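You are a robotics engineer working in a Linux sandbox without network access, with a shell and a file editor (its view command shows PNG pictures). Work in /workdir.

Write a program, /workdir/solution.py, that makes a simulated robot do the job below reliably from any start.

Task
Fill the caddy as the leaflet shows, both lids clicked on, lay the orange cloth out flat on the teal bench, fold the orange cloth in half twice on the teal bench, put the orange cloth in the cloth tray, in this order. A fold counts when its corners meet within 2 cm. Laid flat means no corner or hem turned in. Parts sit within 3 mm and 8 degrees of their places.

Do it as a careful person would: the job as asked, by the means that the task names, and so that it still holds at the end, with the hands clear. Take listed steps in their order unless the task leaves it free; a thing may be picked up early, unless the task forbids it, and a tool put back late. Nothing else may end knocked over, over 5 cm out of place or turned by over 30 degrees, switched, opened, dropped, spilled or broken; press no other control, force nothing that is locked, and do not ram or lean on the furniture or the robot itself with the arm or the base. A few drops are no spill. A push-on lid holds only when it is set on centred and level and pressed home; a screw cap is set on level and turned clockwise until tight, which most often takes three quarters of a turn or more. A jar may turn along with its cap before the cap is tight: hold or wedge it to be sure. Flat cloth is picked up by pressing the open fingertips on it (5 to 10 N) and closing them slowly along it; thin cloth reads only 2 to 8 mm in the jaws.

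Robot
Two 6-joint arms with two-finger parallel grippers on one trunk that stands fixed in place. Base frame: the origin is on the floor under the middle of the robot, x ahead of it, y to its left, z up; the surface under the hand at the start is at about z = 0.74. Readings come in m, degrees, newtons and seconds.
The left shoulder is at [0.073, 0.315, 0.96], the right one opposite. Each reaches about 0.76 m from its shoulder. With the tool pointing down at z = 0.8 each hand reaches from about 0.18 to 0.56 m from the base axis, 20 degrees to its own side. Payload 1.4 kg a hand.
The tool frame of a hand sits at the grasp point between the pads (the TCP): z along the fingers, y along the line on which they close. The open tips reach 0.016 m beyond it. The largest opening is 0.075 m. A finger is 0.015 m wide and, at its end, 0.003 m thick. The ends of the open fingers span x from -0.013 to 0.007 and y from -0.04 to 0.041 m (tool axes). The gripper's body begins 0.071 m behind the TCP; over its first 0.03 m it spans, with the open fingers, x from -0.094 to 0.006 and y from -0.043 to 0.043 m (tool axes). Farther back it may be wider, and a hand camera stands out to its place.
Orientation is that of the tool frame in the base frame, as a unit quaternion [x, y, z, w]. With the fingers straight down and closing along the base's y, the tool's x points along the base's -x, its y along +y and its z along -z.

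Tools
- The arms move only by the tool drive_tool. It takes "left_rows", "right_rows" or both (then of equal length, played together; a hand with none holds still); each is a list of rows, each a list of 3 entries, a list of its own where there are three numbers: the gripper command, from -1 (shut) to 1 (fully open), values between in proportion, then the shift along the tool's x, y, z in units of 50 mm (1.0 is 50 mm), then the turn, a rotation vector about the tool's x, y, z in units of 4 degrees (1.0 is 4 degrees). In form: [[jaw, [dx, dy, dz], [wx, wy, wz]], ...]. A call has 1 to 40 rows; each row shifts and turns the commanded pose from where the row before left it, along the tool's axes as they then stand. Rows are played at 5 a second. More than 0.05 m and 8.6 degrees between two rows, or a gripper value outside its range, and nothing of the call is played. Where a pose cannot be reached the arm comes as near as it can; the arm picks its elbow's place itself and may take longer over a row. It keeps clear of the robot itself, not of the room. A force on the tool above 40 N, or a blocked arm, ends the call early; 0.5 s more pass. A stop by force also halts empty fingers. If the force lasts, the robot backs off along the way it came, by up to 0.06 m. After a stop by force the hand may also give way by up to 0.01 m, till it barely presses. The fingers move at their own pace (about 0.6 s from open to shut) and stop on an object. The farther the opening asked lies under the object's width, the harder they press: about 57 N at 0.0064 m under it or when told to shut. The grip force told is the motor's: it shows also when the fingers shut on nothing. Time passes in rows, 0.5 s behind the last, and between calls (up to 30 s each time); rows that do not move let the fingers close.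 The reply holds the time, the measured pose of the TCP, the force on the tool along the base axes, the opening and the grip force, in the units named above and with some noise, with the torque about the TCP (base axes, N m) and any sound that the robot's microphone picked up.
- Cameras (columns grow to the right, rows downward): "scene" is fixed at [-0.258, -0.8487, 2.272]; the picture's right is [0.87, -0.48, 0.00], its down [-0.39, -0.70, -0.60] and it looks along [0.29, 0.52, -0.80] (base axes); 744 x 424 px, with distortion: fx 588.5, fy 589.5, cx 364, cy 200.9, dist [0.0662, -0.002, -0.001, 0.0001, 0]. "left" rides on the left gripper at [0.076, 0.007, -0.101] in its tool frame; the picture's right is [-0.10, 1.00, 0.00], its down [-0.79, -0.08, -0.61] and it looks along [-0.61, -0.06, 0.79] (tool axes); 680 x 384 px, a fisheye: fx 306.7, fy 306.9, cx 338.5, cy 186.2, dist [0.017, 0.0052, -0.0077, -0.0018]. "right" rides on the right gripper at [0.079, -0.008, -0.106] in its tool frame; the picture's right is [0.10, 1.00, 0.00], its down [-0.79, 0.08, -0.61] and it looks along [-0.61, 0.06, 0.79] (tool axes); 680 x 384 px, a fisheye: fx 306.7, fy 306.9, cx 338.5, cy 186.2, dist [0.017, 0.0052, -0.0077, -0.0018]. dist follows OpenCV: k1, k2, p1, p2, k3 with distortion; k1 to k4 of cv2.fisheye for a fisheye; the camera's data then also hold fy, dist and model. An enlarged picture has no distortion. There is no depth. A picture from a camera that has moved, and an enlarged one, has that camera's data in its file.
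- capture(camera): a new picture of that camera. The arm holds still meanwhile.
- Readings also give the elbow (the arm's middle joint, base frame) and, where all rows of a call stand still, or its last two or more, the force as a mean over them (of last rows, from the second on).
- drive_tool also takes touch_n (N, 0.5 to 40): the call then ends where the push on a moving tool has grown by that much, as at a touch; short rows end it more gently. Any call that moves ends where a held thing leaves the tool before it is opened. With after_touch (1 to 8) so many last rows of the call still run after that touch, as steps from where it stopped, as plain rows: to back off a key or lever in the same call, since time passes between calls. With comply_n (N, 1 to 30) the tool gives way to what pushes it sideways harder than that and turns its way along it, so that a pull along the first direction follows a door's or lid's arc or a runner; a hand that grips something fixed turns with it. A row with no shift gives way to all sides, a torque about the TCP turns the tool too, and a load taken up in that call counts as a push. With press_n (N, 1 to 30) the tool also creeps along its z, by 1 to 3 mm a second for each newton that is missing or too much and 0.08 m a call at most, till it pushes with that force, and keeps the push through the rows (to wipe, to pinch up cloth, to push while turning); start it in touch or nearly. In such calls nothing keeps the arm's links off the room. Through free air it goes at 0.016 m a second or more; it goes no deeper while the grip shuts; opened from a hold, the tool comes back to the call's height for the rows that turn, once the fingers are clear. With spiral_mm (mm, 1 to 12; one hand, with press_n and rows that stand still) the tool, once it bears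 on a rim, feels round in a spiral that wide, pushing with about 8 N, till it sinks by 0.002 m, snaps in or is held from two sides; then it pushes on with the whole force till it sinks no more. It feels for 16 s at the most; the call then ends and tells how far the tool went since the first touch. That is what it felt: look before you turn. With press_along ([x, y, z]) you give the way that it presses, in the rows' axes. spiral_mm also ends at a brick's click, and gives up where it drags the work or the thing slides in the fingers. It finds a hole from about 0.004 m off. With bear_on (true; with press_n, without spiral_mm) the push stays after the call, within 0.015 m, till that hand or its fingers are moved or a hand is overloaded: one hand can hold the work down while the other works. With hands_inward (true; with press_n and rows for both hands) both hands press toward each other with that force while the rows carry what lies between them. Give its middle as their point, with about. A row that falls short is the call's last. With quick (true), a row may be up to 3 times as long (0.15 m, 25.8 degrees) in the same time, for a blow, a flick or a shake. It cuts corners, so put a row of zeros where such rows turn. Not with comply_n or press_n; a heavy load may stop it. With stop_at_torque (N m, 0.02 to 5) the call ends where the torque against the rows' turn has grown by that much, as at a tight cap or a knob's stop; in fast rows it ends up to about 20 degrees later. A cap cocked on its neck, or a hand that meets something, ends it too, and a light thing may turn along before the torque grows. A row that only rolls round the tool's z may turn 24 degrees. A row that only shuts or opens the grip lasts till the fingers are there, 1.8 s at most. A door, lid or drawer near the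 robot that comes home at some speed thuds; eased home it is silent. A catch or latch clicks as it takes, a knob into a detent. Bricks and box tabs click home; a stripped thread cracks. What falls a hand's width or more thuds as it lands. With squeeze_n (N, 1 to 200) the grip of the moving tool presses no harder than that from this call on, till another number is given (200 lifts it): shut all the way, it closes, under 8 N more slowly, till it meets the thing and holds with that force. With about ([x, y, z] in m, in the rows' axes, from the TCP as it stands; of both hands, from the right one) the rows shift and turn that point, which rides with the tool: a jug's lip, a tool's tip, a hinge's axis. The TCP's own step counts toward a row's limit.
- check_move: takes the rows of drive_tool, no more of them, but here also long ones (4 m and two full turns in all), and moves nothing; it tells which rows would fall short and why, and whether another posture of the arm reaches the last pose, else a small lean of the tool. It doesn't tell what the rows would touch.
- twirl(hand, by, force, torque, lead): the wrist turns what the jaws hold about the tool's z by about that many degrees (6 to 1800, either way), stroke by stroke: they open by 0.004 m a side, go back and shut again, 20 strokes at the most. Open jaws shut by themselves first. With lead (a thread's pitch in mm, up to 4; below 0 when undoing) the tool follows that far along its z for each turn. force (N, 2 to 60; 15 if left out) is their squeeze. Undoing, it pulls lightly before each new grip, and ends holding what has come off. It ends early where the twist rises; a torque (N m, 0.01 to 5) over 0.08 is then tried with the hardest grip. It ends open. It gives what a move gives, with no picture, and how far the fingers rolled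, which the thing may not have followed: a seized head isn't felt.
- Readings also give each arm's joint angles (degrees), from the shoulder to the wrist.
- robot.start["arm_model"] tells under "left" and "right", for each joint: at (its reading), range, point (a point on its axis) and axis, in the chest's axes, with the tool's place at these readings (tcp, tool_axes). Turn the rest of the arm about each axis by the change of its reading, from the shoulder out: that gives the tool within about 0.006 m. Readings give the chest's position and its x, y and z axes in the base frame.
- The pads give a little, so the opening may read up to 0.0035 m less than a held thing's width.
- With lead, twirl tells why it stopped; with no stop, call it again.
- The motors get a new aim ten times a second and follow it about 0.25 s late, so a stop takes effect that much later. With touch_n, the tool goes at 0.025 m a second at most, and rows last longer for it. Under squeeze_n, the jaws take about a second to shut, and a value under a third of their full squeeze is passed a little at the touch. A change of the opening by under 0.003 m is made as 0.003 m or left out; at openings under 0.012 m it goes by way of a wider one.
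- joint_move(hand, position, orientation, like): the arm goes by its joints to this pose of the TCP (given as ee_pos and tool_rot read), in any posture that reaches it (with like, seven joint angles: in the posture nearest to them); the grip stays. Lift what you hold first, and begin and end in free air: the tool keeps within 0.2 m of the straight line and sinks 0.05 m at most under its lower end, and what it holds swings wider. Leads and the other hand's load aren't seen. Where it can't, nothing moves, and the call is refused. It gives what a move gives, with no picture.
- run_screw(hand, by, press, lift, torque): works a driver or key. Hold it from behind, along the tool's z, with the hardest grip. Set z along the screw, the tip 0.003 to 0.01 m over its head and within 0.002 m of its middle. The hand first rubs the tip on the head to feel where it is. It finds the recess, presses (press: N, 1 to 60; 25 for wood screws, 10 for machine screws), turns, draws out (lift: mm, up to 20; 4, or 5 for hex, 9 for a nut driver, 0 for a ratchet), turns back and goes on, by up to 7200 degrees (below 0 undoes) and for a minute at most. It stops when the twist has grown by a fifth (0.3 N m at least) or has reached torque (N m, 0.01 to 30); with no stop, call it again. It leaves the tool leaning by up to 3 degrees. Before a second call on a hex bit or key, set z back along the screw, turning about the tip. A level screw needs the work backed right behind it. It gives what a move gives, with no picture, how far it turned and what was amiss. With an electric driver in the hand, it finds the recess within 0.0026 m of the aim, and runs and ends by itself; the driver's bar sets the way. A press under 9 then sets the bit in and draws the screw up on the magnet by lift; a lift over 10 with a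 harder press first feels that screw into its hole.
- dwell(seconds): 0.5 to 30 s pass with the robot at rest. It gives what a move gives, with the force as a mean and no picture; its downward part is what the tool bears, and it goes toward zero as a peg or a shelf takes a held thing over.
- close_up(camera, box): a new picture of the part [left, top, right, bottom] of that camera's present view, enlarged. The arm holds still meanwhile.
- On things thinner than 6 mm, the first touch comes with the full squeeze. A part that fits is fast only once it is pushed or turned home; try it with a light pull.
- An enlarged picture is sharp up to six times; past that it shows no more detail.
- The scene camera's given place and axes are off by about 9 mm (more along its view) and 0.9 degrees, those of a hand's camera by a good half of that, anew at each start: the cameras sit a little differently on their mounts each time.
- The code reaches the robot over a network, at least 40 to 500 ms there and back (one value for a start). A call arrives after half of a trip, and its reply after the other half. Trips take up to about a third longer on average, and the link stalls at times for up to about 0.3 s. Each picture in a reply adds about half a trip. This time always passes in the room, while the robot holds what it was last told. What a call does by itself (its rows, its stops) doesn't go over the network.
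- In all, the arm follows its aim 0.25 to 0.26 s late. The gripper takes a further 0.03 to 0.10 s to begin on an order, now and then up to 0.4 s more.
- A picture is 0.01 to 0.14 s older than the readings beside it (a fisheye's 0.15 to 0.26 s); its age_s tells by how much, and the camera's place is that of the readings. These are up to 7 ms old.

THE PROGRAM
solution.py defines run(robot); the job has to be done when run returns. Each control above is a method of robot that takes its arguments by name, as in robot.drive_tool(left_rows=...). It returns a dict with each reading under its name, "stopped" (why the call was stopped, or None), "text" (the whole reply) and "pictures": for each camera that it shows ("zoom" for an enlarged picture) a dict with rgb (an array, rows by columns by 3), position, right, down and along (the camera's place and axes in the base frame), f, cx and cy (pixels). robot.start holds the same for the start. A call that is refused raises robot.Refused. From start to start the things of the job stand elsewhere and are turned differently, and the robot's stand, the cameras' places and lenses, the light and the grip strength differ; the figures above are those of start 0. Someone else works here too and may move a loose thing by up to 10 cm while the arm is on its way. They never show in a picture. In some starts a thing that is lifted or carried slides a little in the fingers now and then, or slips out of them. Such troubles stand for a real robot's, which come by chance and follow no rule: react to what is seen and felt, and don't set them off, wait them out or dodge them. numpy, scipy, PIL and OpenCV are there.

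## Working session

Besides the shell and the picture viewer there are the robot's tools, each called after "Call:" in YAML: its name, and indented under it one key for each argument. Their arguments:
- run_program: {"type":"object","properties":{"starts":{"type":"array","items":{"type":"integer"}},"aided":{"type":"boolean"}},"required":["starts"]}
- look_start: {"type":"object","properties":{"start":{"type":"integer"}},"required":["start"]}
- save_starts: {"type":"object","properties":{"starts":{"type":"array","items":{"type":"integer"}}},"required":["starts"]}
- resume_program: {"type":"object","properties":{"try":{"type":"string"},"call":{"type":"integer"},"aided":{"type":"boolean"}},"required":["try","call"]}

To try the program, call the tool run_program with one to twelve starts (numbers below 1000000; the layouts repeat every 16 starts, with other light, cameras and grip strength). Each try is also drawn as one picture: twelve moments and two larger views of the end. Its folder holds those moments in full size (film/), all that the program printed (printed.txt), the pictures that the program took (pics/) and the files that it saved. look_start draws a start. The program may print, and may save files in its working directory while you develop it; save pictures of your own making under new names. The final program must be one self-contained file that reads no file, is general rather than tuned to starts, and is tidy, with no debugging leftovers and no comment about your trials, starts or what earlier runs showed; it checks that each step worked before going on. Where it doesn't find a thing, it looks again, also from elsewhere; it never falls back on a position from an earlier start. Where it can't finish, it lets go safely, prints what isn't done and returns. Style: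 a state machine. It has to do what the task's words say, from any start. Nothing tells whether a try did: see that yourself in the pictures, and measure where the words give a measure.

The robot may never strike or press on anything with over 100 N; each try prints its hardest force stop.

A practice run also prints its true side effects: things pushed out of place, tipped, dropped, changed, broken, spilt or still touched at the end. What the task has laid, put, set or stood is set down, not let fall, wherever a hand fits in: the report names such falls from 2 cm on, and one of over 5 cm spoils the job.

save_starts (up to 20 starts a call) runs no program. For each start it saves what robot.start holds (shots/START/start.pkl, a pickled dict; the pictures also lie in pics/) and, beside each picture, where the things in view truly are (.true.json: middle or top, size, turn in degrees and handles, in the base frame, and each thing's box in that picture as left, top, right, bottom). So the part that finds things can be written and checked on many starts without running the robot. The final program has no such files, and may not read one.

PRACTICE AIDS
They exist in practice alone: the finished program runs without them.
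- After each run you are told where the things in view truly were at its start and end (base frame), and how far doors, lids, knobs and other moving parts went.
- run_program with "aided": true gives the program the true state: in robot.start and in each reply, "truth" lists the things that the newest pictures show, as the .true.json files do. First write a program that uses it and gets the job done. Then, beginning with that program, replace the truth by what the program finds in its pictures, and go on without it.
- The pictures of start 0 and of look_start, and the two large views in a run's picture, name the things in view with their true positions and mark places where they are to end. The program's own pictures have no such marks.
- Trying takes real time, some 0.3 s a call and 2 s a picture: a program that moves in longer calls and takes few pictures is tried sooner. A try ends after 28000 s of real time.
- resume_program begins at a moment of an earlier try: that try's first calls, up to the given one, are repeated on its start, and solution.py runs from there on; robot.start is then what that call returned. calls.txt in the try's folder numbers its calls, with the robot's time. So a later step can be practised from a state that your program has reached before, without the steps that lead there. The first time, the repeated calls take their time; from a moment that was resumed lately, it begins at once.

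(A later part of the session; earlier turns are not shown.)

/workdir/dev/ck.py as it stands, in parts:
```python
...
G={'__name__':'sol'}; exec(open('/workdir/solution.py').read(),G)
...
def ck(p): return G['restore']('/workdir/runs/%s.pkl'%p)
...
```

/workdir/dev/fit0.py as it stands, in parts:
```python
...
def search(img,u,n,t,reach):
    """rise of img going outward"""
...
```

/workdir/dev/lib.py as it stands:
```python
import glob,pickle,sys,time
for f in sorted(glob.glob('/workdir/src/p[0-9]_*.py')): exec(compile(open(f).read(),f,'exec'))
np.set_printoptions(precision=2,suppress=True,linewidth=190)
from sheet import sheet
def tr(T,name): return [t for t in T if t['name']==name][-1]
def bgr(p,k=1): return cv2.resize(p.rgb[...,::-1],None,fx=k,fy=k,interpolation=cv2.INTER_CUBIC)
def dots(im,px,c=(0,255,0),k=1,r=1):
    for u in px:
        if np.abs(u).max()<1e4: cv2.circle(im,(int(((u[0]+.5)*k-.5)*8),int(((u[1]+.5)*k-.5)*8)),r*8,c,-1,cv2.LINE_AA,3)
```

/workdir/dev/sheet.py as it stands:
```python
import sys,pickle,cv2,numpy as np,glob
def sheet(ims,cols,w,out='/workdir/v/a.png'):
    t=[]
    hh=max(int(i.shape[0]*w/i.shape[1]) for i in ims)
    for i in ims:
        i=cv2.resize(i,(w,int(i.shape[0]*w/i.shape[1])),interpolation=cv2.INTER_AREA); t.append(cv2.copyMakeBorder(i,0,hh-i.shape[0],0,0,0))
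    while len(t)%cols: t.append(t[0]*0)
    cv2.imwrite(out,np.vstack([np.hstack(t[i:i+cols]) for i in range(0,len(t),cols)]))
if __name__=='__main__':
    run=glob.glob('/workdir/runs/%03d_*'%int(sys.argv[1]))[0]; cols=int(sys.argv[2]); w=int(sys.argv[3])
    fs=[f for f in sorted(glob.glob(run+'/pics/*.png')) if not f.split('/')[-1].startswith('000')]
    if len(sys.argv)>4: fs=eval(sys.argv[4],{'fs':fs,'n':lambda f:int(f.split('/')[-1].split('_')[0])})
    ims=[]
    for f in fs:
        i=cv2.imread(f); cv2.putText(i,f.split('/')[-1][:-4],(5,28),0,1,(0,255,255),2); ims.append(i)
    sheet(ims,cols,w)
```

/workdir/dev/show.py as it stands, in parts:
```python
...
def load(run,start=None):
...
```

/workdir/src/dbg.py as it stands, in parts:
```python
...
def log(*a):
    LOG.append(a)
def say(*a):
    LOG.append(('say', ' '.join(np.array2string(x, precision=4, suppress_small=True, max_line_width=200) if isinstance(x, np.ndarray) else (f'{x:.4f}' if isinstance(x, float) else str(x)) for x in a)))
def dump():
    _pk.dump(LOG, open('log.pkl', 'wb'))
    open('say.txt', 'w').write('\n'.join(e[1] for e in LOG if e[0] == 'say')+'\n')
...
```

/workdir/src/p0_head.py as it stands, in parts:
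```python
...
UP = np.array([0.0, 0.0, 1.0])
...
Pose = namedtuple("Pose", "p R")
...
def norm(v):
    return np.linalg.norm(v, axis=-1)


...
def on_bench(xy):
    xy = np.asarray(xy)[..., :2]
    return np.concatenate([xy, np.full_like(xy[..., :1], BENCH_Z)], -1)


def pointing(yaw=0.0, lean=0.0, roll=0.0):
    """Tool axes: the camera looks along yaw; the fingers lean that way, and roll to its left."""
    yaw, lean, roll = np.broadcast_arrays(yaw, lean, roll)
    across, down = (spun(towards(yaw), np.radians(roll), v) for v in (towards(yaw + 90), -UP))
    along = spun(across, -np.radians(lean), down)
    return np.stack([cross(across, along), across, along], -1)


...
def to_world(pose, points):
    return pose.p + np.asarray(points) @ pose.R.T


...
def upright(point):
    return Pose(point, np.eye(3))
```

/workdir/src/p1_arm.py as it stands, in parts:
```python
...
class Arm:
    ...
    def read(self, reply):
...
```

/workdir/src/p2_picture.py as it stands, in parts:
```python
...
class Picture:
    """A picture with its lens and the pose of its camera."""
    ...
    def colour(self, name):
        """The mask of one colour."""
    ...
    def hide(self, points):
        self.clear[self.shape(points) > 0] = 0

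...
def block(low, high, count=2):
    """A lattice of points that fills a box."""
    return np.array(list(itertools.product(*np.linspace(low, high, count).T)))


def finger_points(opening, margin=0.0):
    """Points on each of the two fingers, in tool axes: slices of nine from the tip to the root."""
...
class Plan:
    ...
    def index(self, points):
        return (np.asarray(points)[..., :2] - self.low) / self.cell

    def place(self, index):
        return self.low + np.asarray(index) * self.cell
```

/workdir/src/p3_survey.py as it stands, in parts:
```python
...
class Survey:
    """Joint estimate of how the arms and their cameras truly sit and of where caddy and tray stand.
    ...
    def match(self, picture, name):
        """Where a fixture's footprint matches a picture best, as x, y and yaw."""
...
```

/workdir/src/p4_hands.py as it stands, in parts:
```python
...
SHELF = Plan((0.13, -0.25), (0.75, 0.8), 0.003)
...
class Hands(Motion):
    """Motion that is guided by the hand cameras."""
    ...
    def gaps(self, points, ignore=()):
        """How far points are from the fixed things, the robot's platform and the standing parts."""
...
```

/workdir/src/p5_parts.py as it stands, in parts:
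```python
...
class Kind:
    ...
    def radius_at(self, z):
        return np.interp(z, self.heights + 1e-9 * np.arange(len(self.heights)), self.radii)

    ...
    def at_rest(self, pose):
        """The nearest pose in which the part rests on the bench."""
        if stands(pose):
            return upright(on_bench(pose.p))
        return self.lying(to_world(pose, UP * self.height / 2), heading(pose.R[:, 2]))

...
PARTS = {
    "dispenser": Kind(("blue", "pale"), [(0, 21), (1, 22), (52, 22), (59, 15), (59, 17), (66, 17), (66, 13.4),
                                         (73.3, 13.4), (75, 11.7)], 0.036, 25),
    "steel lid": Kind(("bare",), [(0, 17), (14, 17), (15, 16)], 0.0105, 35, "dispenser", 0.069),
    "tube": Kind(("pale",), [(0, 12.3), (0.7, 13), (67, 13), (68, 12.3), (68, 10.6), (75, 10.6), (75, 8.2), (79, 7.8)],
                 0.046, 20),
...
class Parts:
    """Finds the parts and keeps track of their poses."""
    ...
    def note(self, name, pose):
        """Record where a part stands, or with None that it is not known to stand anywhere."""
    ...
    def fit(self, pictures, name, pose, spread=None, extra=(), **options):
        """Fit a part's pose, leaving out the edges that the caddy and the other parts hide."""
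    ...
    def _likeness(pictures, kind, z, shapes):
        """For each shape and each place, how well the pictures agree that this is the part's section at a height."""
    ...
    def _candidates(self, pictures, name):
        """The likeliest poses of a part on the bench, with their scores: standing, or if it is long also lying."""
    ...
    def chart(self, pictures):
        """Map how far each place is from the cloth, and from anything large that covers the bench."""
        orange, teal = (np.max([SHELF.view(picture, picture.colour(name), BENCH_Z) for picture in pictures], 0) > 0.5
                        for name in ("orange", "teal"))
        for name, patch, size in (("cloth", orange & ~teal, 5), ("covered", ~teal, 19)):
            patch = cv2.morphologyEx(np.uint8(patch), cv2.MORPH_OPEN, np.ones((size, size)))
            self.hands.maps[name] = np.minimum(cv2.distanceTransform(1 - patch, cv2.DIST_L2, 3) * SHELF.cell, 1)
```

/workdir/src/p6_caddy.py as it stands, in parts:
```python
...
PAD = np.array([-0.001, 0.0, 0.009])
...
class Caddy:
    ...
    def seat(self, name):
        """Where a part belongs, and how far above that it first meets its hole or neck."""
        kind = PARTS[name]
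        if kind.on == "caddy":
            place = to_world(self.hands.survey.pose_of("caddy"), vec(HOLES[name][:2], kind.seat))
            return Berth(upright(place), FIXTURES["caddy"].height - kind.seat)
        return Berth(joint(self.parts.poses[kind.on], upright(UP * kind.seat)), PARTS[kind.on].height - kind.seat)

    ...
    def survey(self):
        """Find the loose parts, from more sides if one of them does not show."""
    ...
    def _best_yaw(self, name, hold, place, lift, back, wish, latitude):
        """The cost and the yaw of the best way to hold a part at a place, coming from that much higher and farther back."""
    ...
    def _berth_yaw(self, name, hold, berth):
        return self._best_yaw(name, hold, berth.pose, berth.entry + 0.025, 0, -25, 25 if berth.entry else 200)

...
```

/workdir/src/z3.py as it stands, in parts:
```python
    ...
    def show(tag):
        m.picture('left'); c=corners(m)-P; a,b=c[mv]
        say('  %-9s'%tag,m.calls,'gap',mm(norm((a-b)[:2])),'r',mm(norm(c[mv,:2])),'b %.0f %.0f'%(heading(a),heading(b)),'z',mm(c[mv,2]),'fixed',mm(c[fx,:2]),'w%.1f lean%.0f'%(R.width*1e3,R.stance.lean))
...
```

```bash
cd /workdir/runs; python3 - <<'E'
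import re,glob,numpy as np
for d in sorted(glob.glob('10[23]_start*')):
    L=open(d+'/say.txt').read().split('\n'); out=[]; on=False
    for l in L:
        if 'checkpoint' in l and 'fold_once' in l: on=True
        if not on: continue
        m=re.search(r'(\[\[.*\]\])',l)
        if m and ('peek' in l or 'far' in l or 'see packet' in l):
            c=np.array(eval(m.group(1))); tag=l.split()[1] if 'far' not in l else 'far'+re.search(r'\] (\S+) cam',l).group(1)[2:-4]
            out.append('%s %s'%(tag,str((c[1]-c[2]).tolist()).replace(' ','')) if tag!='pinched' else 'P %s %s'%(c[1,:2].tolist(),c[2,:2].tolist()))
        if 'see packet' in l: break
    if out: print(d,*out)
E
grep -h "pinch" 104_start7[13]/say.txt | tail -22 | cut -c1-120 | awk '$4 ~ /^-[89]/'
```

```text
102_start12 P [-135, -24] [138, -4] hung [-22,-8,-7] laid [-1,-1,-6] far/-0 [2,1,0] far/-0 [2,1,0] far/0 [2,1,0] packet [2,2,0]
102_start15 P [-138, -14] [137, -18] hung [-3,-8,-5] laid [-3,-6,0] far/16 [6,8,3] far/4 [3,7,3] far/4 [3,5,2] packet [2,5,2]
102_start18 P [-135, -21] [140, -12] hung [-7,10,-2] laid [1,-3,-6] far/5 [-1,-6,2] far/-1 [1,-6,2] far/-0 [2,-5,4] packet [2,-4,5]
102_start2 P [-139, -16] [139, -15] hung [-8,5,-1] laid [0,-3,-5] far/5 [1,-4,2] far/-0 [1,-3,2] far/0 [2,-3,3] packet [1,-4,3]
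102_start24 P [-112, -9] [131, -23] hung [-15,-12,34] laid [-39,-3,3] far/4 [-25,-6,1] far/-0 [-24,-10,5] far/0 [-24,-11,-2] packet [-23,-12,-6]
102_start28 P [-134, -18] [141, -10] hung [4,-5,-3] laid [-2,-3,0] far/-1 [2,1,0] far/0 [0,2,0] far/1 [0,2,0] packet [0,2,0]
102_start31 P [-135, -8] [136, -28] hung [-6,20,4] laid [1,7,-12] far/15 [-7,-14,3] far/4 [-2,-10,6] far/4 [-2,-10,6] packet [-1,-10,7]
102_start4 P [-140, -20] [137, -9] hung [-10,-27,-2] laid [-4,-17,1] far/4 [4,7,-3] far/-0 [0,5,-1] far/0 [0,4,-1] packet [-1,3,0]
102_start8 P [-137, -8] [137, -23] hung [-1,10,5] laid [-6,2,1] far/4 [-6,-13,-4] far/-0 [-2,-11,-8] far/0 [-1,-12,-5] packet [0,-13,-3]
103_start12 P [138, 291] [139, -20] hung [1,311,-5] laid [5,312,-6] far/-1 [-52,87,5] far/-0 [-25,19,5] far/0 [-12,0,1] down [2,-9,2] P [72, 123] [69, 132] laid [4,-7,-1]
103_start15 P [-131, 293] [149, 296] hung [-14,-18,6] laid [-23,-16,-1] far/17 [-22,-15,-2] far/4 [-17,-18,-1] far/8 [-18,-18,0] down [-18,-19,0] P [64, 109] [83, 127] laid [-14,-17,-1]
103_start16 P [136, -17] [-124, -14] hung [27,11,-12] laid [18,15,-3] far/17 [5,-18,2] far/8 [10,-15,1] far/4 [11,-12,0] down [13,-12,0] P [75, 136] [67, 141] laid [6,-4,-1]
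103_start18 P [143, 296] [141, -15] hung [-12,304,8] laid [-3,308,-10] far/4 [-58,80,1] far/-1 [-32,29,1] far/1 [-17,3,0] down [0,-9,1] P [87, 113] [86, 121] laid [2,-2,-1]
103_start2 P [142, 299] [139, -13] hung [-8,307,2] laid [6,311,-9] far/5 [-53,77,2] far/-0 [-27,28,1] far/1 [-12,-5,0] down [0,-7,0] P [76, 122] [75, 129] laid [3,-2,-3]
103_start20 P [-138, -20] [-141, 298] hung [-4,-313,10] laid [-4,-318,6] far/6 [56,-76,4] far/-0 [26,-30,6] far/0 [12,2,6] down [-2,4,10] P [71, 127] [74, 122] laid [-2,-5,8]
103_start24 P [-118, -17] [-134, 300] hung [4,-304,42] laid [-47,-304,15] far/4 [31,-65,1] far/0 [5,-21,2] far/1 [-11,3,4] down [-24,12,2] P [47, 125] [72, 116] laid [-27,-6,5]
103_start28 P [-131, -14] [-133, 296] hung [-5,-308,-1] laid [-1,-312,-3] far/-1 [51,-92,6] far/-1 [27,-33,9] far/-0 [8,-8,18] down [-5,4,15] P [61, 127] [68, 120] laid [-6,-5,18]
103_start31 P [137, -16] [-139, -17] hung [10,7,9] laid [0,6,7] far/17 [-3,-6,-4] far/3 [-2,-5,-5] far/3 [-1,-5,-4] down [-1,-5,-5] P [67, 129] [68, 132] laid [-3,-3,-5]
103_start8 P [145, 293] [137, -23] hung [5,309,4] laid [4,312,8] far/4 [-54,79,-4] far/0 [-26,24,-5] far/0 [-15,8,-17] down [4,-13,-15] P [77, 122] [69, 132] laid [6,-3,-20]
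```

```bash
cd /workdir/dev; cat > fo.py <<'E'
import re,glob,sys,pickle,numpy as np
np.set_printoptions(precision=1,suppress=True,linewidth=190)
hd=lambda v:np.degrees(np.arctan2(v[1],v[0]))
for run in sys.argv[1:]:
  for d in sorted(glob.glob('/workdir/runs/%s_start*'%run)):
    LOG=[e for e in pickle.load(open(d+'/log.pkl','rb')) if e[0] in('see','say')]; flat=None
    for e in LOG:
        if e[0]=='say':
            m=re.match(r'\s*pinch \d+ l (\S+) w\S+ (\[.*?\]) r (\S+) w\S+ (\[.*?\])',e[1])
            if m: pin=m
            continue
        c=e[5]
        if np.ptp(c[:,0])>.2:
            mid=c.mean(0); o=[int(np.argmax((c-mid)[:,:2]@k)) for k in([-1,1],[-1,-1],[1,-1],[1,1])]; flat=c; mine=e[4]
        elif flat is not None and e[2] in('packet','th') and np.ptp(c[:,0])<.08:
            F=flat[o][:,:2]*1e3; C=c[o]*1e3; l,r=(np.array(eval(pin.group(k)))[:2] for k in(2,4))
            def uv(p,a,b): w=(b-a)/np.linalg.norm(b-a); q=p-(a+b)/2; return q@w, w[0]*q[1]-w[1]*q[0]
            print(d[14:17],d[23:].ljust(2),'hems l %.1f r %.1f n %.1f f %.1f'%(hd(F[3]-F[0]),hd(F[2]-F[1]),hd(F[0]-F[1])-90,hd(F[3]-F[2])-90),'len',np.linalg.norm(F-np.roll(F,-1,0),axis=1).round().astype(int),'pinch',np.array([*uv(l,F[0],F[3]),*uv(r,F[1],F[2])]).round().astype(int),pin.group(1),pin.group(3),'| 0-3',(C[0]-C[3]).round().astype(int)[:2],'1-2',(C[1]-C[2]).round().astype(int)[:2],'2-3',(C[2]-C[3]).round().astype(int)[:2]); flat=None
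E
python3 fo.py 102 103 104
```

```text
102 12 hems l 5.3 r 3.1 n 4.6 f 3.9 len [301 310 313 314] pinch [  2 -12  -8  10] -87/-0/-0 -87/12/-1 | 0-3 [-15  -4] 1-2 [2 2] 2-3 [  0 -11]
102 15 hems l 0.4 r -0.2 n -2.1 f -0.7 len [307 316 310 309] pinch [ 0 -9  0 12] -92/-0/0 -92/0/0 | 0-3 [ 1 -4] 1-2 [2 5] 2-3 [-3 -4]
102 18 hems l 0.9 r 1.6 n 0.9 f 1.1 len [315 313 311 312] pinch [  1 -15  -1  17] -89/-0/-0 -89/0/-0 | 0-3 [-5  2] 1-2 [ 2 -4] 2-3 [1 5]
102 2  hems l -0.2 r -0.2 n 0.0 f 0.2 len [312 316 312 315] pinch [  3 -15   1  15] -90/1/-0 -90/0/-0 | 0-3 [1 1] 1-2 [ 1 -3] 2-3 [0 4]
102 24 hems l -4.5 r -1.7 n -1.5 f 0.0 len [316 311 301 304] pinch [  8 -13  -4  13] -93/0/-0 -93/-0/-0 | 0-3 [ 6 -9] 1-2 [-23 -12] 2-3 [ 5 -1]
102 28 hems l 0.4 r 2.0 n 1.1 f 1.1 len [311 312 302 312] pinch [  1 -10  -4  13] -90/-0/0 -89/-0/-0 | 0-3 [ 6 -6] 1-2 [0 2] 2-3 [ 3 -4]
102 31 hems l -3.7 r -3.9 n -2.6 f -2.8 len [308 308 309 309] pinch [  3 -16   0  14] -93/0/-0 -87/0/-0 | 0-3 [4 1] 1-2 [ -1 -10] 2-3 [0 8]
102 4  hems l -0.5 r 3.1 n -0.2 f -1.2 len [313 312 293 317] pinch [  2 -14   3  10] -90/0/0 -90/0/0 | 0-3 [-14 -21] 1-2 [-1  3] 2-3 [ 0 -1]
102 8  hems l -4.2 r -2.9 n -2.9 f -3.1 len [316 315 309 317] pinch [ -1 -17  -1  15] -93/-0/0 -93/11/-0 | 0-3 [ 2 -1] 1-2 [  0 -13] 2-3 [0 2]
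103 12 hems l -1.3 r 0.0 n 0.5 f 0.2 len [315 310 308 312] pinch [  3 -12   0  18] -90/1/-0 -90/0/-0 | 0-3 [0 1] 1-2 [ 0 -2] 2-3 [-2  9]
103 15 hems l 1.5 r -1.5 n -3.4 f -2.0 len [300 311 315 304] pinch [-6 -5 -1 15] -91/0/-0 -92/-0/-0 | 0-3 [-18 -19] 1-2 [12 10] 2-3 [ -3 -13]
103 16 hems l -1.6 r -1.1 n -2.4 f -2.2 len [315 315 312 314] pinch [  1 -22  -4  11] -93/0/0 -87/-0/-1 | 0-3 [  9 -20] 1-2 [-13  11] 2-3 [ 7 -9]
103 18 hems l -1.5 r 0.2 n 0.0 f -0.2 len [318 312 309 313] pinch [  2 -15  -3  15] -91/-0/0 -90/0/0 | 0-3 [4 1] 1-2 [-3  1] 2-3 [0 9]
103 2  hems l -1.1 r -0.4 n -0.5 f -0.7 len [314 313 310 314] pinch [  1 -16   1  12] -91/0/-0 -91/0/-0 | 0-3 [-1  3] 1-2 [ 0 -2] 2-3 [0 7]
103 20 hems l 1.1 r 1.5 n 0.6 f 1.3 len [311 316 309 312] pinch [  2 -16  -1  14] -90/-0/0 -90/0/0 | 0-3 [-1 -1] 1-2 [-2  0] 2-3 [-1  3]
103 24 hems l -2.0 r -0.5 n -1.3 f -0.9 len [318 316 310 314] pinch [  1 -18   1  16] -92/0/0 -92/-0/1 | 0-3 [  3 -10] 1-2 [-20  -7] 2-3 [-1  9]
103 28 hems l -0.7 r 0.2 n 0.6 f 1.1 len [307 311 302 308] pinch [  4 -11  -7  12] -91/1/-0 -91/-0/0 | 0-3 [2 3] 1-2 [-5 -3] 2-3 [ 2 10]
103 31 hems l 0.8 r -0.2 n -3.2 f -0.7 len [304 313 309 300] pinch [ -6 -12   0  14] -85/0/-0 -91/-0/-0 | 0-3 [  6 -14] 1-2 [1 5] 2-3 [-1 -3]
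103 8  hems l -1.3 r -3.0 n -2.1 f -1.6 len [306 310 315 308] pinch [  3 -13   1  14] -92/0/0 -91/0/0 | 0-3 [-1  1] 1-2 [  0 -14] 2-3 [-4 13]
104 64 hems l -1.6 r -0.4 n -0.7 f -1.1 len [316 312 309 314] pinch [ -2 -70 -10 -42] -92/0/0 -91/0/0 | 0-3 [2 1] 1-2 [  3 -18] 2-3 [-1 24]
104 64 hems l -1.8 r -2.0 n -2.8 f -2.8 len [310 315 311 315] pinch [ -7 -55  -4 -29] -92/0/0 -91/0/0 | 0-3 [ 3 -5] 1-2 [  2 -16] 2-3 [ 1 -3]
104 66 hems l -0.2 r -0.4 n 0.5 f 0.7 len [314 313 315 312] pinch [  1 -11 -14  20] -92/0/0 -91/0/0 | 0-3 [ 5 -3] 1-2 [-1 -5] 2-3 [ 3 14]
104 67 hems l -0.7 r -1.5 n -2.1 f -3.5 len [305 305 310 313] pinch [ -7 -55  -3 -32] -92/0/0 -91/0/0 | 0-3 [ 9 -8] 1-2 [0 2] 2-3 [ 5 -4]
104 68 hems l -2.5 r 1.9 n 1.5 f 3.7 len [316 309 294 298] pinch [ 14 -10 -10  10] -92/0/0 -91/0/0 | 0-3 [16 16] 1-2 [2 3] 2-3 [16 14]
104 70 hems l -2.0 r -1.1 n -0.9 f -1.8 len [315 309 310 314] pinch [  1 -55  -4 -26] -92/0/0 -91/0/0 | 0-3 [1 4] 1-2 [ 0 -7] 2-3 [3 7]
104 70 hems l 0.4 r 0.7 n -0.2 f 1.5 len [309 316 307 307] pinch [  3 -44 -11 -20] -92/0/0 -91/0/0 | 0-3 [ 5 -2] 1-2 [ 4 -6] 2-3 [3 1]
104 71 hems l -2.2 r -2.6 n -2.4 f -2.4 len [313 312 315 312] pinch [  -4 -165   -2 -135] -92/0/0 -91/0/0 | 0-3 [1 1] 1-2 [  9 -20] 2-3 [-2  2]
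104 72 hems l 0.0 r 1.9 n -0.7 f -3.4 len [312 301 303 315] pinch [ -4 -32  -5  -8] -92/0/0 -91/0/0 | 0-3 [ 2 -3] 1-2 [-3 12] 2-3 [ 1 -6]
104 73 hems l -2.8 r -1.3 n -1.6 f -0.9 len [315 313 307 309] pinch [   2 -153   -6 -127] -92/0/0 -91/0/0 | 0-3 [3 0] 1-2 [  6 -26] 2-3 [4 3]
```

```bash
cd /workdir/dev; cat ck.py; cat ../runs/104_start69/say.txt | head -24; ls ../runs/104_start69/*.pkl; cat c.py
```

```text
import pickle,sys
G={'__name__':'sol'}; exec(open('/workdir/solution.py').read(),G)
import numpy as np
def ck(p): return G['restore']('/workdir/runs/%s.pkl'%p)
globals().update({k:v for k,v in G.items() if k[0]!='_' and k not in('ck',)})
> calibrate 0 
checkpoint 32 choose_part t=60
> find_part 32 dispenser
> take_part 40 dispenser
> carry_part 53 dispenser
> insert_part 55 dispenser
> release_part 63 dispenser
checkpoint 66 choose_part t=0
> take_part 66 steel lid
> carry_part 78 steel lid
> insert_part 81 steel lid
> release_part 90 steel lid
checkpoint 93 choose_part t=0
> take_part 93 tube
TROUBLE take_part 93 Trouble('there is no way to take the tube') take 
> recover_part 93 tube
> find_part 95 tube
> take_part 103 tube
TROUBLE take_part 103 Trouble('there is no way to take the tube') take 
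> recover_part 103 tube
> find_part 105 tube
> take_part 113 tube
TROUBLE take_part 113 Trouble('there is no way to take the tube') take 
> recover_part 113 tube
../runs/104_start69/ck32.pkl
../runs/104_start69/ck66.pkl
../runs/104_start69/ck93.pkl
../runs/104_start69/log.pkl
import sys,pickle
LOG=pickle.load(open(f'/workdir/runs/{sys.argv[1]}/log.pkl','rb'))
for e in LOG:
    if e[0]=='call' and int(sys.argv[2])<=e[1]<=int(sys.argv[3]):
        r=e[4]; t=[l for l in r['text'].split('\n') if not l.startswith(('left_','right_','time_s','chest'))]
        print(e[1],e[2],{k:(len(v) if k.endswith('rows') else v) for k,v in e[3].items() if k not in('position','orientation')},r.get('left_ee_pos'),r.get('right_ee_pos'),' '.join(t)[:200] if e[2]!='capture' else '')
```

```bash
cd /workdir/dev; cat > t69.py <<'E'
from ck import *
import types
G['_ROBOT'][0]=types.SimpleNamespace(start=None)
j=ck('104_start69/ck93'); c=j.caddy; h=j.hands
np.set_printoptions(precision=3,suppress=True,linewidth=190)
for n,p in c.parts.poses.items(): print(n,p.p,p.R[:,2],h.posts[n][1:])
name='tube'; kind=PARTS[name]; place=c.parts.poses[name]
back,bearing=max(kind.height-kind.hold+.02,.04),h.bearing(c.arm,place.p)
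for lean in range(0,33,4):
    axes=pointing(0,lean).T; hold=Pose(PAD-axes[:,2]*(kind.hold+abs(lean)*5e-5),axes)
    print(lean,c._best_yaw(name,hold,place,0,back,bearing,70),c._berth_yaw(name,hold,c.seat(name)))
import cv2
im=np.hstack([np.uint8(np.clip(h.maps[k]*2500,0,255)) for k in('cloth','covered')]); cv2.imwrite('/workdir/v/a.png',im[::-1])
for nme in ['caddy','leaflet','walls','platform','tray','cloth']+list(h.posts):
    allk=['caddy','leaflet','walls','platform','tray','cloth']+list(h.posts)
    print(nme,h.gaps(place.p[None]+UP*.04,[k for k in allk if k!=nme]))
E
python3 t69.py
```

```text
blower [0.42  0.531 0.74 ] [0. 0. 1.] (np.float64(0.02100000000000004), np.float64(0.09899999999999998))
dropper [0.411 0.437 0.74 ] [0. 0. 1.] (np.float64(0.015000000000000013), np.float64(0.08999999999999997))
tube [0.605 0.635 0.753] [ 0.105 -0.994 -0.   ] (np.float64(0.04136540300503477), np.float64(0.02593330120409465))
green lid [0.535 0.195 0.74 ] [0. 0. 1.] (np.float64(0.013500000000000048), np.float64(0.015000000000000013))
dispenser [0.545 0.424 0.745] [0. 0. 1.] (np.float64(0.022000000000000037), np.float64(0.07499999999999996))
steel lid [0.545 0.424 0.814] [0. 0. 1.] (np.float64(0.017000000000000036), np.float64(0.015000000000000013))
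0 (inf, 0) (np.float64(5.597468669376653), np.float64(-60.0))
4 (inf, 0) (np.float64(4.957693773897194), np.float64(-55.0))
8 (inf, 0) (np.float64(5.550451907839228), np.float64(-55.0))
12 (inf, 0) (np.float64(6.513217177463311), np.float64(-60.0))
16 (inf, 0) (np.float64(7.820231692412718), np.float64(-65.0))
20 (inf, 0) (np.float64(9.276613623756532), np.float64(-65.0))
24 (inf, 0) (np.float64(10.753659610541177), np.float64(-70.0))
28 (inf, 0) (np.float64(10.04789927848487), np.float64(10.0))
32 (inf, 0) (np.float64(9.9635232453149), np.float64(10.0))
caddy [0.169]
leaflet [0.03]
walls [0.096]
platform [0.437]
tray [0.818]
cloth [0.613]
blower [0.192]
dropper [0.262]
tube [0.027]
green lid [0.432]
dispenser [0.197]
steel lid [0.202]
```

```bash
cd /workdir/dev; cat > t69.py <<'E'
from ck import *
import types,show,sys
G['_ROBOT'][0]=types.SimpleNamespace(start=None)
j=ck('104_start69/ck93'); c=j.caddy; h=j.hands
np.set_printoptions(precision=3,suppress=True,linewidth=190)
LOG,calls,P=show.load(104,69)
ps=[P[n] for n in P if 95<n<=103]; print([n for n in P if 95<n<=103])
for n in ('tube',): c.parts.note(n,None)
for score,pose in c.parts._candidates(ps,'tube'):
    po,share=c.parts.fit(ps,'tube',pose); print(round(score,2),round(share,2),pose.p,pose.R[:,2],po.p)
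ims=[show.bgr(p) for p in ps]; cv2.imwrite('/workdir/v/a.png',np.vstack([np.hstack(ims[:2]),np.hstack(ims[2:4])]))
E
python3 t69.py
```

```text
[97, 99, 101, 103]
0.82 0.15 [0.595 0.617 0.74 ] [0. 0. 1.] [0.607 0.624 0.74 ]
0.8 0.23 [0.67 0.68 0.74] [0. 0. 1.] [0.665 0.683 0.74 ]
0.77 0.21 [0.697 0.689 0.74 ] [0. 0. 1.] [0.686 0.7   0.74 ]
0.96 0.37 [0.695 0.7   0.753] [-0.866 -0.5    0.   ] [0.687 0.698 0.753]
0.94 0.39 [0.644 0.676 0.753] [0.966 0.259 0.   ] [0.645 0.666 0.752]
0.92 0.42 [0.723 0.699 0.753] [-0.966 -0.259  0.   ] [0.718 0.724 0.756]
```

View /workdir/v/a.png

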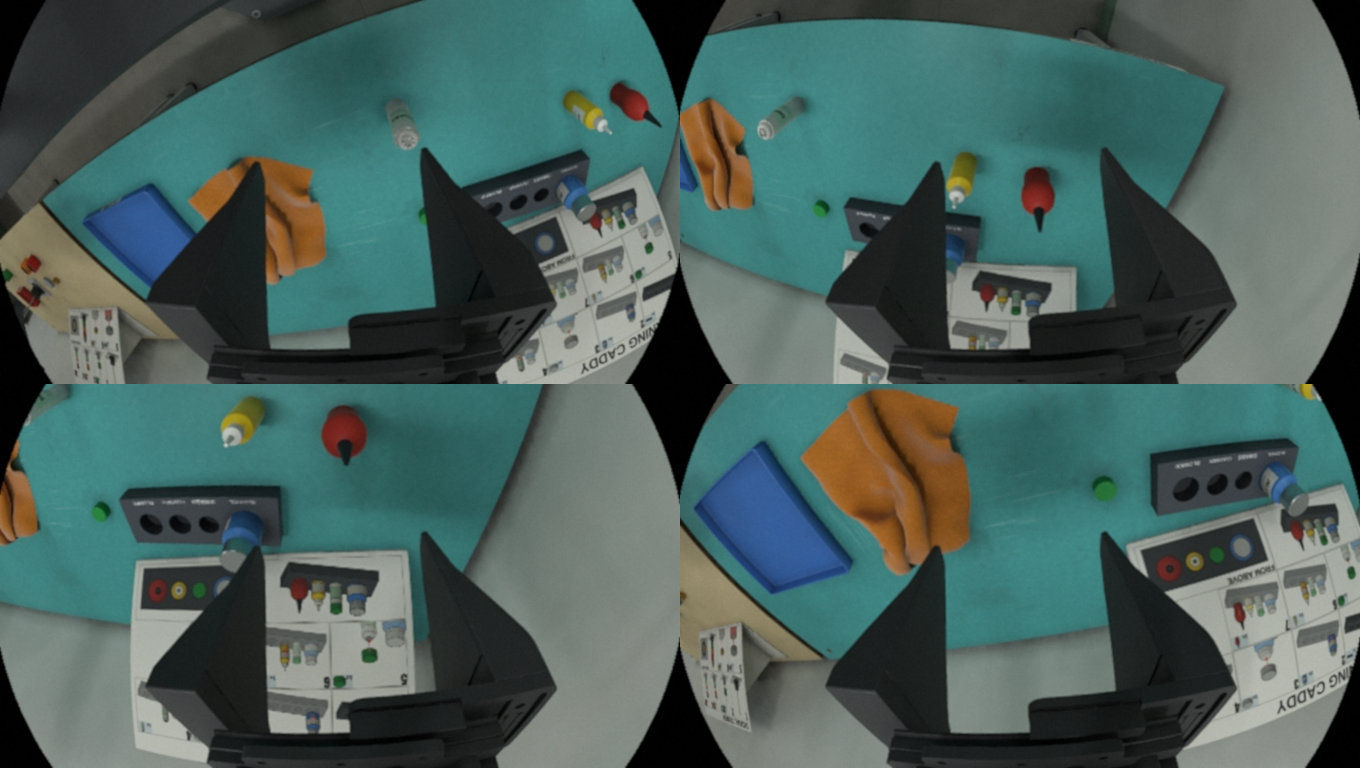

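```bash
cd /workdir/dev; cat ../src/p2_picture.py | sed -n 1,110p
```

```text
# ------------------------------------------------------------------ pictures

HUES = {"red": (-12, 14), "orange": (17, 39), "yellow": (42, 68), "green": (100, 150),
        "teal": (155, 194), "blue": (200, 235)}
Outline = namedtuple("Outline", "points tangents inward")
Edges = namedtuple("Edges", "points misses slopes tried")


class Picture:
    """A picture with its lens and the pose of its camera."""

    def __init__(self, data):
        self.rgb = data["rgb"]
        self.pose = Pose(np.array(data["position"], float),
                         squared_up(np.array([data["right"], data["down"], data["along"]]).T))
        self.focal = np.array([data["f"], data.get("fy", data["f"])])
        self.centre = np.array([data["cx"], data["cy"]])
        self.fisheye = data.get("model") == "fisheye"
        self.dist = np.array(data.get("dist", np.zeros(4)), float)
        self.size = np.array(self.rgb.shape[1::-1])
        self.zoom = self.focal[0] / 307
        smooth = cv2.GaussianBlur(self.rgb.astype(np.float32) / 255, (0, 0), 0.7)
        self.hue, self.saturation, self.value = cv2.split(cv2.cvtColor(smooth, cv2.COLOR_RGB2HSV))
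        light = (self.rgb.astype(np.float32) / 255) ** 2.2
        self.light = cv2.GaussianBlur(light, (0, 0), 0.7) * (100 / np.percentile(light[::4, ::4, 1], 70))
        self.tints = self.light @ np.float32([[1.5, 0, 0], [-0.35, -1, 0.4], [0, 1, 0]])
        self.clear = np.zeros(self.rgb.shape[:2], np.uint8)
        self.clear[2:-2, 2:-2] = 1
        if self.fisheye:
            rows, columns = np.indices(self.clear.shape)
            self.clear[np.hypot(columns - self.centre[0], rows - self.centre[1]) > 1.06 * self.focal[0]] = 0

    def _bend(self, square):
        k = self.dist
        square = np.minimum(square, 2.1)
        return 1 + square * (k[0] + square * (k[1] + square * (k[2] + square * k[3])))

    def project(self, points):
        local = to_local(self.pose, points)
        flat, depth = local[..., :2], local[..., 2:]
        if self.fisheye:
            off = norm(flat)[..., None] + 1e-12
            angle = np.arctan2(off, depth)
            return flat / off * angle * self._bend(angle ** 2) * self.focal + self.centre
        return flat / np.maximum(depth, 1e-3) * self.focal + self.centre

    def rays(self, pixels):
        flat = (np.asarray(pixels, float) - self.centre) / self.focal
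        if not self.fisheye:
            return unit(np.concatenate([flat, np.ones_like(flat[..., :1])], -1)) @ self.pose.R.T
        angle = off = norm(flat)[..., None] + 1e-12
        for _ in range(5):
            angle = off / self._bend(angle ** 2)
        return np.concatenate([flat / off * np.sin(angle), np.cos(angle)], -1) @ self.pose.R.T

    def on_plane(self, pixels, z):
        rays = self.rays(pixels)
        return self.pose.p + rays * (z - self.pose.p[2]) / np.minimum(rays[..., 2:], -1e-3)

    def colour(self, name):
        """The mask of one colour."""
        if name == "dark":
            return (self.value < 0.42) & (self.saturation < 0.33)
        if name == "pale":
            return (self.value > 0.4) & (self.saturation < 0.25)
        if name == "bare":
            return self.saturation < 0.33
        low, high = HUES[name]
        floor = {"teal": 0.28, "orange": 0.55, "yellow": 0.5, "red": 0.45}.get(name, 0.38)
        return ((self.hue - low) % 360 < high - low) & (self.saturation > floor) & (self.value > 0.12)

    def mix(self, *weights):
        """A weighted sum of the channels, in linear light scaled to the picture's middle brightness."""
        return self.light @ np.float32(weights)

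    @staticmethod
    def read(image, pixels, outside=0.0):
        """An image's values at an array of pixels."""
        pixels = np.asarray(pixels, np.float32)
        grid = pixels if pixels.ndim == 3 else pixels.reshape(-1, 1, 2)
        values = cv2.remap(image.astype(np.float32), grid, None, cv2.INTER_LINEAR,
                           borderMode=cv2.BORDER_CONSTANT, borderValue=[outside] * 3)
        return values.reshape(pixels.shape[:-1] + image.shape[2:])

    def shape(self, points):
        """The mask of the convex body that these points span."""
        mask = np.zeros_like(self.clear)
        points = points[to_local(self.pose, points)[:, 2] > (-0.02 if self.fisheye else 0.005)]
        if len(points) > 2:
            pixels = np.rint(self.project(points).clip(-20000, 20000)).astype(np.int32)
            cv2.fillConvexPoly(mask, cv2.convexHull(pixels), 1)
        return mask

    def hide(self, points):
        self.clear[self.shape(points) > 0] = 0

    def edges(self, image, outline, reach, floor):
        """Find where an image rises on the way out across an outline; any change counts in a colour image."""
        points, tangents, inward = outline
        at = self.project(points)
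        along = unit(self.project(points + tangents * 1e-4) - at)
        out = along[:, ::-1] * [1, -1]
        out *= -np.sign(((self.project(points + inward * 1e-4) - at) * out).sum(1))[:, None]
        seen = np.all([self.read(self.clear, at + out * side) > 0.99 for side in (-2, 2)], 0) if len(at) else []
        if not np.any(seen):
            return Edges(np.zeros((0, 3)), np.zeros(0), np.zeros((0, 3)), 0)
        points, at, along, out = points[seen], at[seen], along[seen], out[seen]
        steps = np.arange(-reach - 3, reach + 3.01, 0.5)
```

```bash
cd /workdir/dev; cat >> t69.py <<'E'
kind=PARTS['tube']; around = on_bench((np.moveaxis(np.indices((43, 43)), 0, -1) - 21) * SHELF.cell)
st=np.mean([c.parts._likeness(ps, kind, z, [kind.radius_at(z) - norm(around[..., :2])]) for z in (0.008, 0.02, 0.035, 0.05)], 0)[0]
i=SHELF.index(np.array([.352,.195,.74])).astype(int); print('true',st[i[0]-3:i[0]+4,i[1]-3:i[1]+4].max())
print(c.parts.fit(ps,'tube',upright(np.array([.352,.195,.74]))))
p=ps[0]; print(p.rgb[110:135:6,395:410:5].tolist(), p.colour('pale')[110:135:6,395:410:5])
im=np.hstack([np.uint8(np.clip(v,0,1)*255) for v in (st,h.maps['covered']*10,h.gaps(on_bench(SHELF.xy)+UP*.001,['tube','cloth'])*10)]); cv2.imwrite('/workdir/v/a.png',im[::-1])
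E
python3 t69.py | tail -12
```

```text
0.96 0.37 [0.695 0.7   0.753] [-0.866 -0.5    0.   ] [0.687 0.698 0.753]
0.94 0.39 [0.644 0.676 0.753] [0.966 0.259 0.   ] [0.645 0.666 0.752]
0.92 0.42 [0.723 0.699 0.753] [-0.966 -0.259  0.   ] [0.718 0.724 0.756]
true 0.44684976
(Pose(p=array([0.349, 0.197, 0.741]), R=array([[ 1.   , -0.   ,  0.006],
       [-0.   ,  1.   ,  0.001],
       [-0.006, -0.001,  1.   ]])), np.float64(0.7681159420289855))
[[[67, 89, 79], [59, 82, 72], [64, 90, 79]], [[63, 84, 74], [53, 76, 66], [56, 81, 70]], [[78, 103, 91], [85, 104, 96], [88, 105, 99]], [[93, 107, 103], [98, 107, 102], [111, 117, 111]], [[114, 123, 118], [126, 130, 125], [119, 123, 117]]] [[False False False]
 [False False False]
 [ True  True  True]
 [ True  True  True]
 [ True  True  True]]
```

View /workdir/v/a.png

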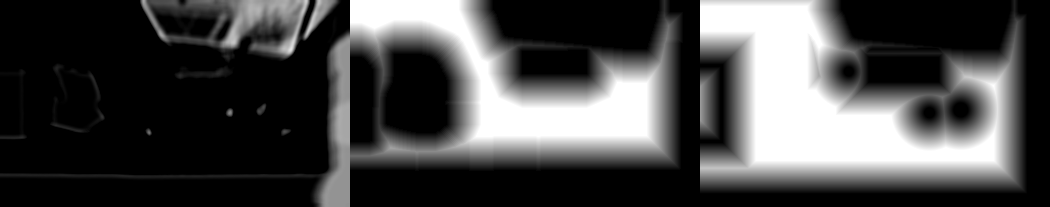

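```bash
cd /workdir/dev; ls ../runs | grep -E "^0(6[5-9]|7[0-4])" | cut -c1-3 | uniq -c | tr '\n' ' '; cat > mkdet.py <<'E'
# cache the first survey's pictures
import pickle,glob,sys,re
out=[]
for d in [d for r in sys.argv[1:] for d in sorted(glob.glob('/workdir/runs/%s_start*'%r))]:
    LOG=pickle.load(open(d+'/log.pkl','rb')); calls={e[1]:e for e in LOG if e[0]=='call'}
    cks=sorted(int(f.split('ck')[-1][:-4]) for f in glob.glob(d+'/ck*.pkl'))
    if not cks or cks[0]>45: continue
    looks=[e for e in LOG if e[0]=='look' and cks[0]<e[1]<=cks[0]+8]
    T={}
    for e in looks: T.update({t['name']:t for t in calls[e[1]][4].get('truth',[]) if 'centre' in t})
    out.append((d.split('/')[-1],cks[0],[(list(calls[e[1]][4]['pictures'].values())[0],e) for e in looks],T))
pickle.dump(out,open('det.pkl','wb')); print(len(out),[len(o[2]) for o in out])
E
python3 mkdet.py 104 074 073 072 071 070; grep -n "def adopt" -A22 ../src/p3_survey.py
```

```text
      1 065       1 066       1 067       1 068       8 069      10 070       8 071       6 072       6 073       5 074 47 [4, 4, 4, 4, 4, 4, 4, 4, 4, 4, 4, 4, 4, 4, 4, 4, 4, 4, 4, 4, 4, 4, 4, 4, 4, 4, 4, 4, 4, 4, 4, 4, 4, 4, 4, 4, 4, 4, 4, 4, 4, 4, 4, 4, 4, 4, 4]
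75:    def adopt(self, picture, arm):
76-        """Pose a fresh picture by the calibration and mask the gripper in it."""
77-        read = arm.chain.forward(arm.q)
78-        picture.arm, picture.q = arm, arm.q
79-        picture.mount = Pose(to_local(read, picture.pose.p), read.R.T @ picture.pose.R)
80-        self._aim(picture, vec(self.state, np.zeros(6)))
81-        picture.unmasked, picture.opening = picture.clear, arm.width
82-        self._mask(picture)
83-        return picture
84-
85-    def _mask(self, picture):
86-        picture.clear = picture.unmasked.copy()
87-        doubt = np.sqrt(np.diag(self.spread)[self.first[picture.arm]:][:3].mean())
88-        for points in finger_points(picture.opening, 0.001 + doubt):
89-            for part in (points[:18], points[9:]):
90-                picture.hide(to_world(picture.tool, part))
91-        picture.hide(to_world(picture.tool, block([-0.1, -0.06, -0.13], [0.007, 0.06, -0.062 + doubt], 6)))
92-
93-    def _slopes(self, picture, edges, name, state):
94-        """How the edges' misses depend on the state."""
95-        arm, first, g = picture.arm, self.first[picture.arm], edges.slopes
96-        slopes = np.zeros((len(g), len(state)))
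97-        swivel = np.cross(edges.points - picture.pose.p, g)
```

```bash
cd /workdir/dev; cat > tdet.py <<'E'
from lib import *
import types
D=pickle.load(open('det.pkl','rb')); K=int(sys.argv[1]); D=D[K::2]
NAME={'dispenser':'blue pump dispenser','tube':'white swab tube','dropper':'yellow cleaner dropper','blower':'red dust blower','steel lid':'steel dispenser lid','green lid':'green tube lid'}
res={n:[] for n in PARTS}
for d,ck,pics,T in D:
    ps=[]
    for data,e in pics:
        p=Picture(data); p.pose=Pose(*e[3]); p.tool=Pose(*e[4])
        for pts in finger_points(e[5],.002):
            for part in (pts[:18],pts[9:]): p.hide(to_world(p.tool,part))
        p.hide(to_world(p.tool, block([-0.1, -0.06, -0.13], [0.007, 0.06, -0.061], 6))); ps.append(p)
    h=Hands.__new__(Hands); h.survey=Survey([]); h.survey.state=e[6]; h.posts={}; h.maps={}; parts=Parts(h); parts.chart(ps)
    for name in sorted(PARTS,key=lambda n:(-PARTS[n].height,n)):
        if NAME[name] not in T: continue
        t=np.array(T[NAME[name]]['centre']); good=bad=0,0; best=.33,None
        for score,pose in parts._candidates(ps,name):
            po,share=parts.fit(ps,name,pose); ok=norm((to_world(po,UP*PARTS[name].height/2)-t))<.018
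            if ok: good=max(good,(score*share,score))
            else: bad=max(bad,(score*share,score))
            best=max(best,(score*share,PARTS[name].at_rest(po)),key=lambda f:f[0])
        parts.note(name,best[1]); res[name].append((good[0],bad[0],good[1]))
        if good[0]<max(bad[0],.33)+.1: print(d,name,np.round(good,2),np.round(bad,2),t)
for n,r in res.items(): r=np.array(r); print(n,'good',np.sort(r[:,0])[:3],'score',np.sort(r[:,2])[:3],'bad',np.sort(r[:,1])[-3:])
E
time (python3 tdet.py 0 > o0.txt & python3 tdet.py 1 > o1.txt; wait); cat o0.txt o1.txt
```

```text
104_start66 dispenser [0.42 0.83] [0.47 1.  ] [0.41 0.32 0.78]
104_start68 green lid [0.33 1.  ] [0 0] [0.49 0.45 0.75]
104_start70 tube [0.41 0.52] [0.21 0.67] [0.33 0.19 0.78]
104_start70 dispenser [0.44 0.97] [0.35 0.98] [0.42 0.43 0.78]
104_start72 dispenser [0.37 0.75] [0.3 1. ] [0.39 0.23 0.78]
074_start2 dispenser [0.33 0.83] [0.4 1. ] [0.41 0.32 0.78]
074_start2 steel lid [0.42 1.  ] [0.2  0.91] [0.35 0.42 0.75]
074_start4 dispenser [0.46 0.85] [0.36 1.  ] [0.35 0.22 0.78]
074_start4 green lid [0.42 1.  ] [0 0] [0.49 0.45 0.75]
073_start13 green lid [0.27 0.84] [0 0] [0.21 0.12 0.75]
072_start13 green lid [0.29 0.83] [0 0] [0.21 0.12 0.75]
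071_start10 steel lid [0.43 1.  ] [0.25 0.83] [0.31 0.39 0.75]
071_start13 green lid [0.31 0.85] [0 0] [0.21 0.12 0.75]
070_start1 steel lid [0.38 1.  ] [0.28 0.91] [0.44 0.17 0.75]
070_start11 dispenser [0.43 0.8 ] [0.33 1.  ] [0.55 0.06 0.78]
070_start11 steel lid [0.39 1.  ] [0.18 0.92] [0.6  0.15 0.75]
070_start2 dispenser [0.4  0.83] [0.39 1.  ] [0.41 0.32 0.78]
070_start2 steel lid [0.37 1.  ] [0.2  0.92] [0.35 0.42 0.75]
070_start5 dispenser [0.43 1.  ] [0.35 0.91] [0.54 0.12 0.78]
dispenser good [0.33 0.37 0.4 ] score [0.75 0.76 0.8 ] bad [0.4  0.44 0.47]
steel lid good [0.37 0.38 0.39] score [1. 1. 1.] bad [0.29 0.31 0.34]
tube good [0.41 0.49 0.57] score [0.52 0.61 0.79] bad [0.45 0.46 0.47]
green lid good [0.27 0.29 0.31] score [0.83 0.84 0.85] bad [0. 0. 0.]
dropper good [0.45 0.45 0.46] score [0.9  0.94 0.95] bad [0.37 0.38 0.4 ]
blower good [0.46 0.51 0.51] score [0.9  0.97 0.99] bad [0.3  0.31 0.33]
104_start65 steel lid [0.41 1.  ] [0.24 0.92] [0.44 0.17 0.75]
104_start67 dispenser [0.41 0.93] [0.38 0.99] [0.46 0.19 0.78]
104_start69 tube [0 0] [0.32 0.96] [0.35 0.2  0.78]
104_start71 steel lid [0.34 1.  ] [0.24 0.85] [0.52 0.66 0.75]
104_start75 dispenser [0.45 0.86] [0.4 1. ] [0.55 0.06 0.78]
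104_start75 steel lid [0.41 1.  ] [0.35 0.9 ] [0.6  0.15 0.75]
073_start11 dispenser [0.41 0.8 ] [0.38 1.  ] [0.55 0.06 0.78]
073_start11 steel lid [0.42 1.  ] [0.16 0.88] [0.6  0.15 0.75]
072_start11 dispenser [0.35 0.78] [0.36 1.  ] [0.55 0.06 0.78]
072_start11 steel lid [0.33 1.  ] [0.24 0.94] [0.6  0.15 0.75]
071_start1 blower [0.51 0.99] [0.41 0.98] [0.55 0.01 0.79]
071_start1 steel lid [0.36 1.  ] [0.23 0.92] [0.44 0.17 0.75]
071_start11 dispenser [0.41 0.8 ] [0.36 1.  ] [0.55 0.06 0.78]
071_start11 steel lid [0.36 1.  ] [0.25 0.9 ] [0.6  0.15 0.75]
070_start0 dropper [0.45 1.  ] [0.43 0.69] [0.39 0.42 0.79]
070_start0 tube [0 0] [0.57 0.99] [0.37 0.35 0.78]
070_start10 green lid [0.41 1.  ] [0 0] [0.4  0.09 0.75]
070_start13 green lid [0.27 0.81] [0 0] [0.21 0.12 0.75]
070_start13 steel lid [0.3 1. ] [0.14 0.93] [0.27 0.25 0.75]
070_start3 dispenser [0.41 1.  ] [0.37 0.9 ] [0.46 0.19 0.78]
dispenser good [0.35 0.41 0.41] score [0.78 0.8  0.8 ] bad [0.39 0.4  0.4 ]
steel lid good [0.3  0.33 0.34] score [1. 1. 1.] bad [0.28 0.29 0.35]
tube good [0.   0.   0.49] score [0.   0.   0.82] bad [0.43 0.45 0.57]
green lid good [0.27 0.41 0.43] score [0.81 1.   1.  ] bad [0. 0. 0.]
dropper good [0.45 0.46 0.51] score [0.93 0.95 0.95] bad [0.35 0.37 0.43]
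blower good [0.47 0.49 0.51] score [0.99 1.   1.  ] bad [0.29 0.29 0.41]
real	1m12.238s
user	2m18.565s
sys	0m0.552s
```

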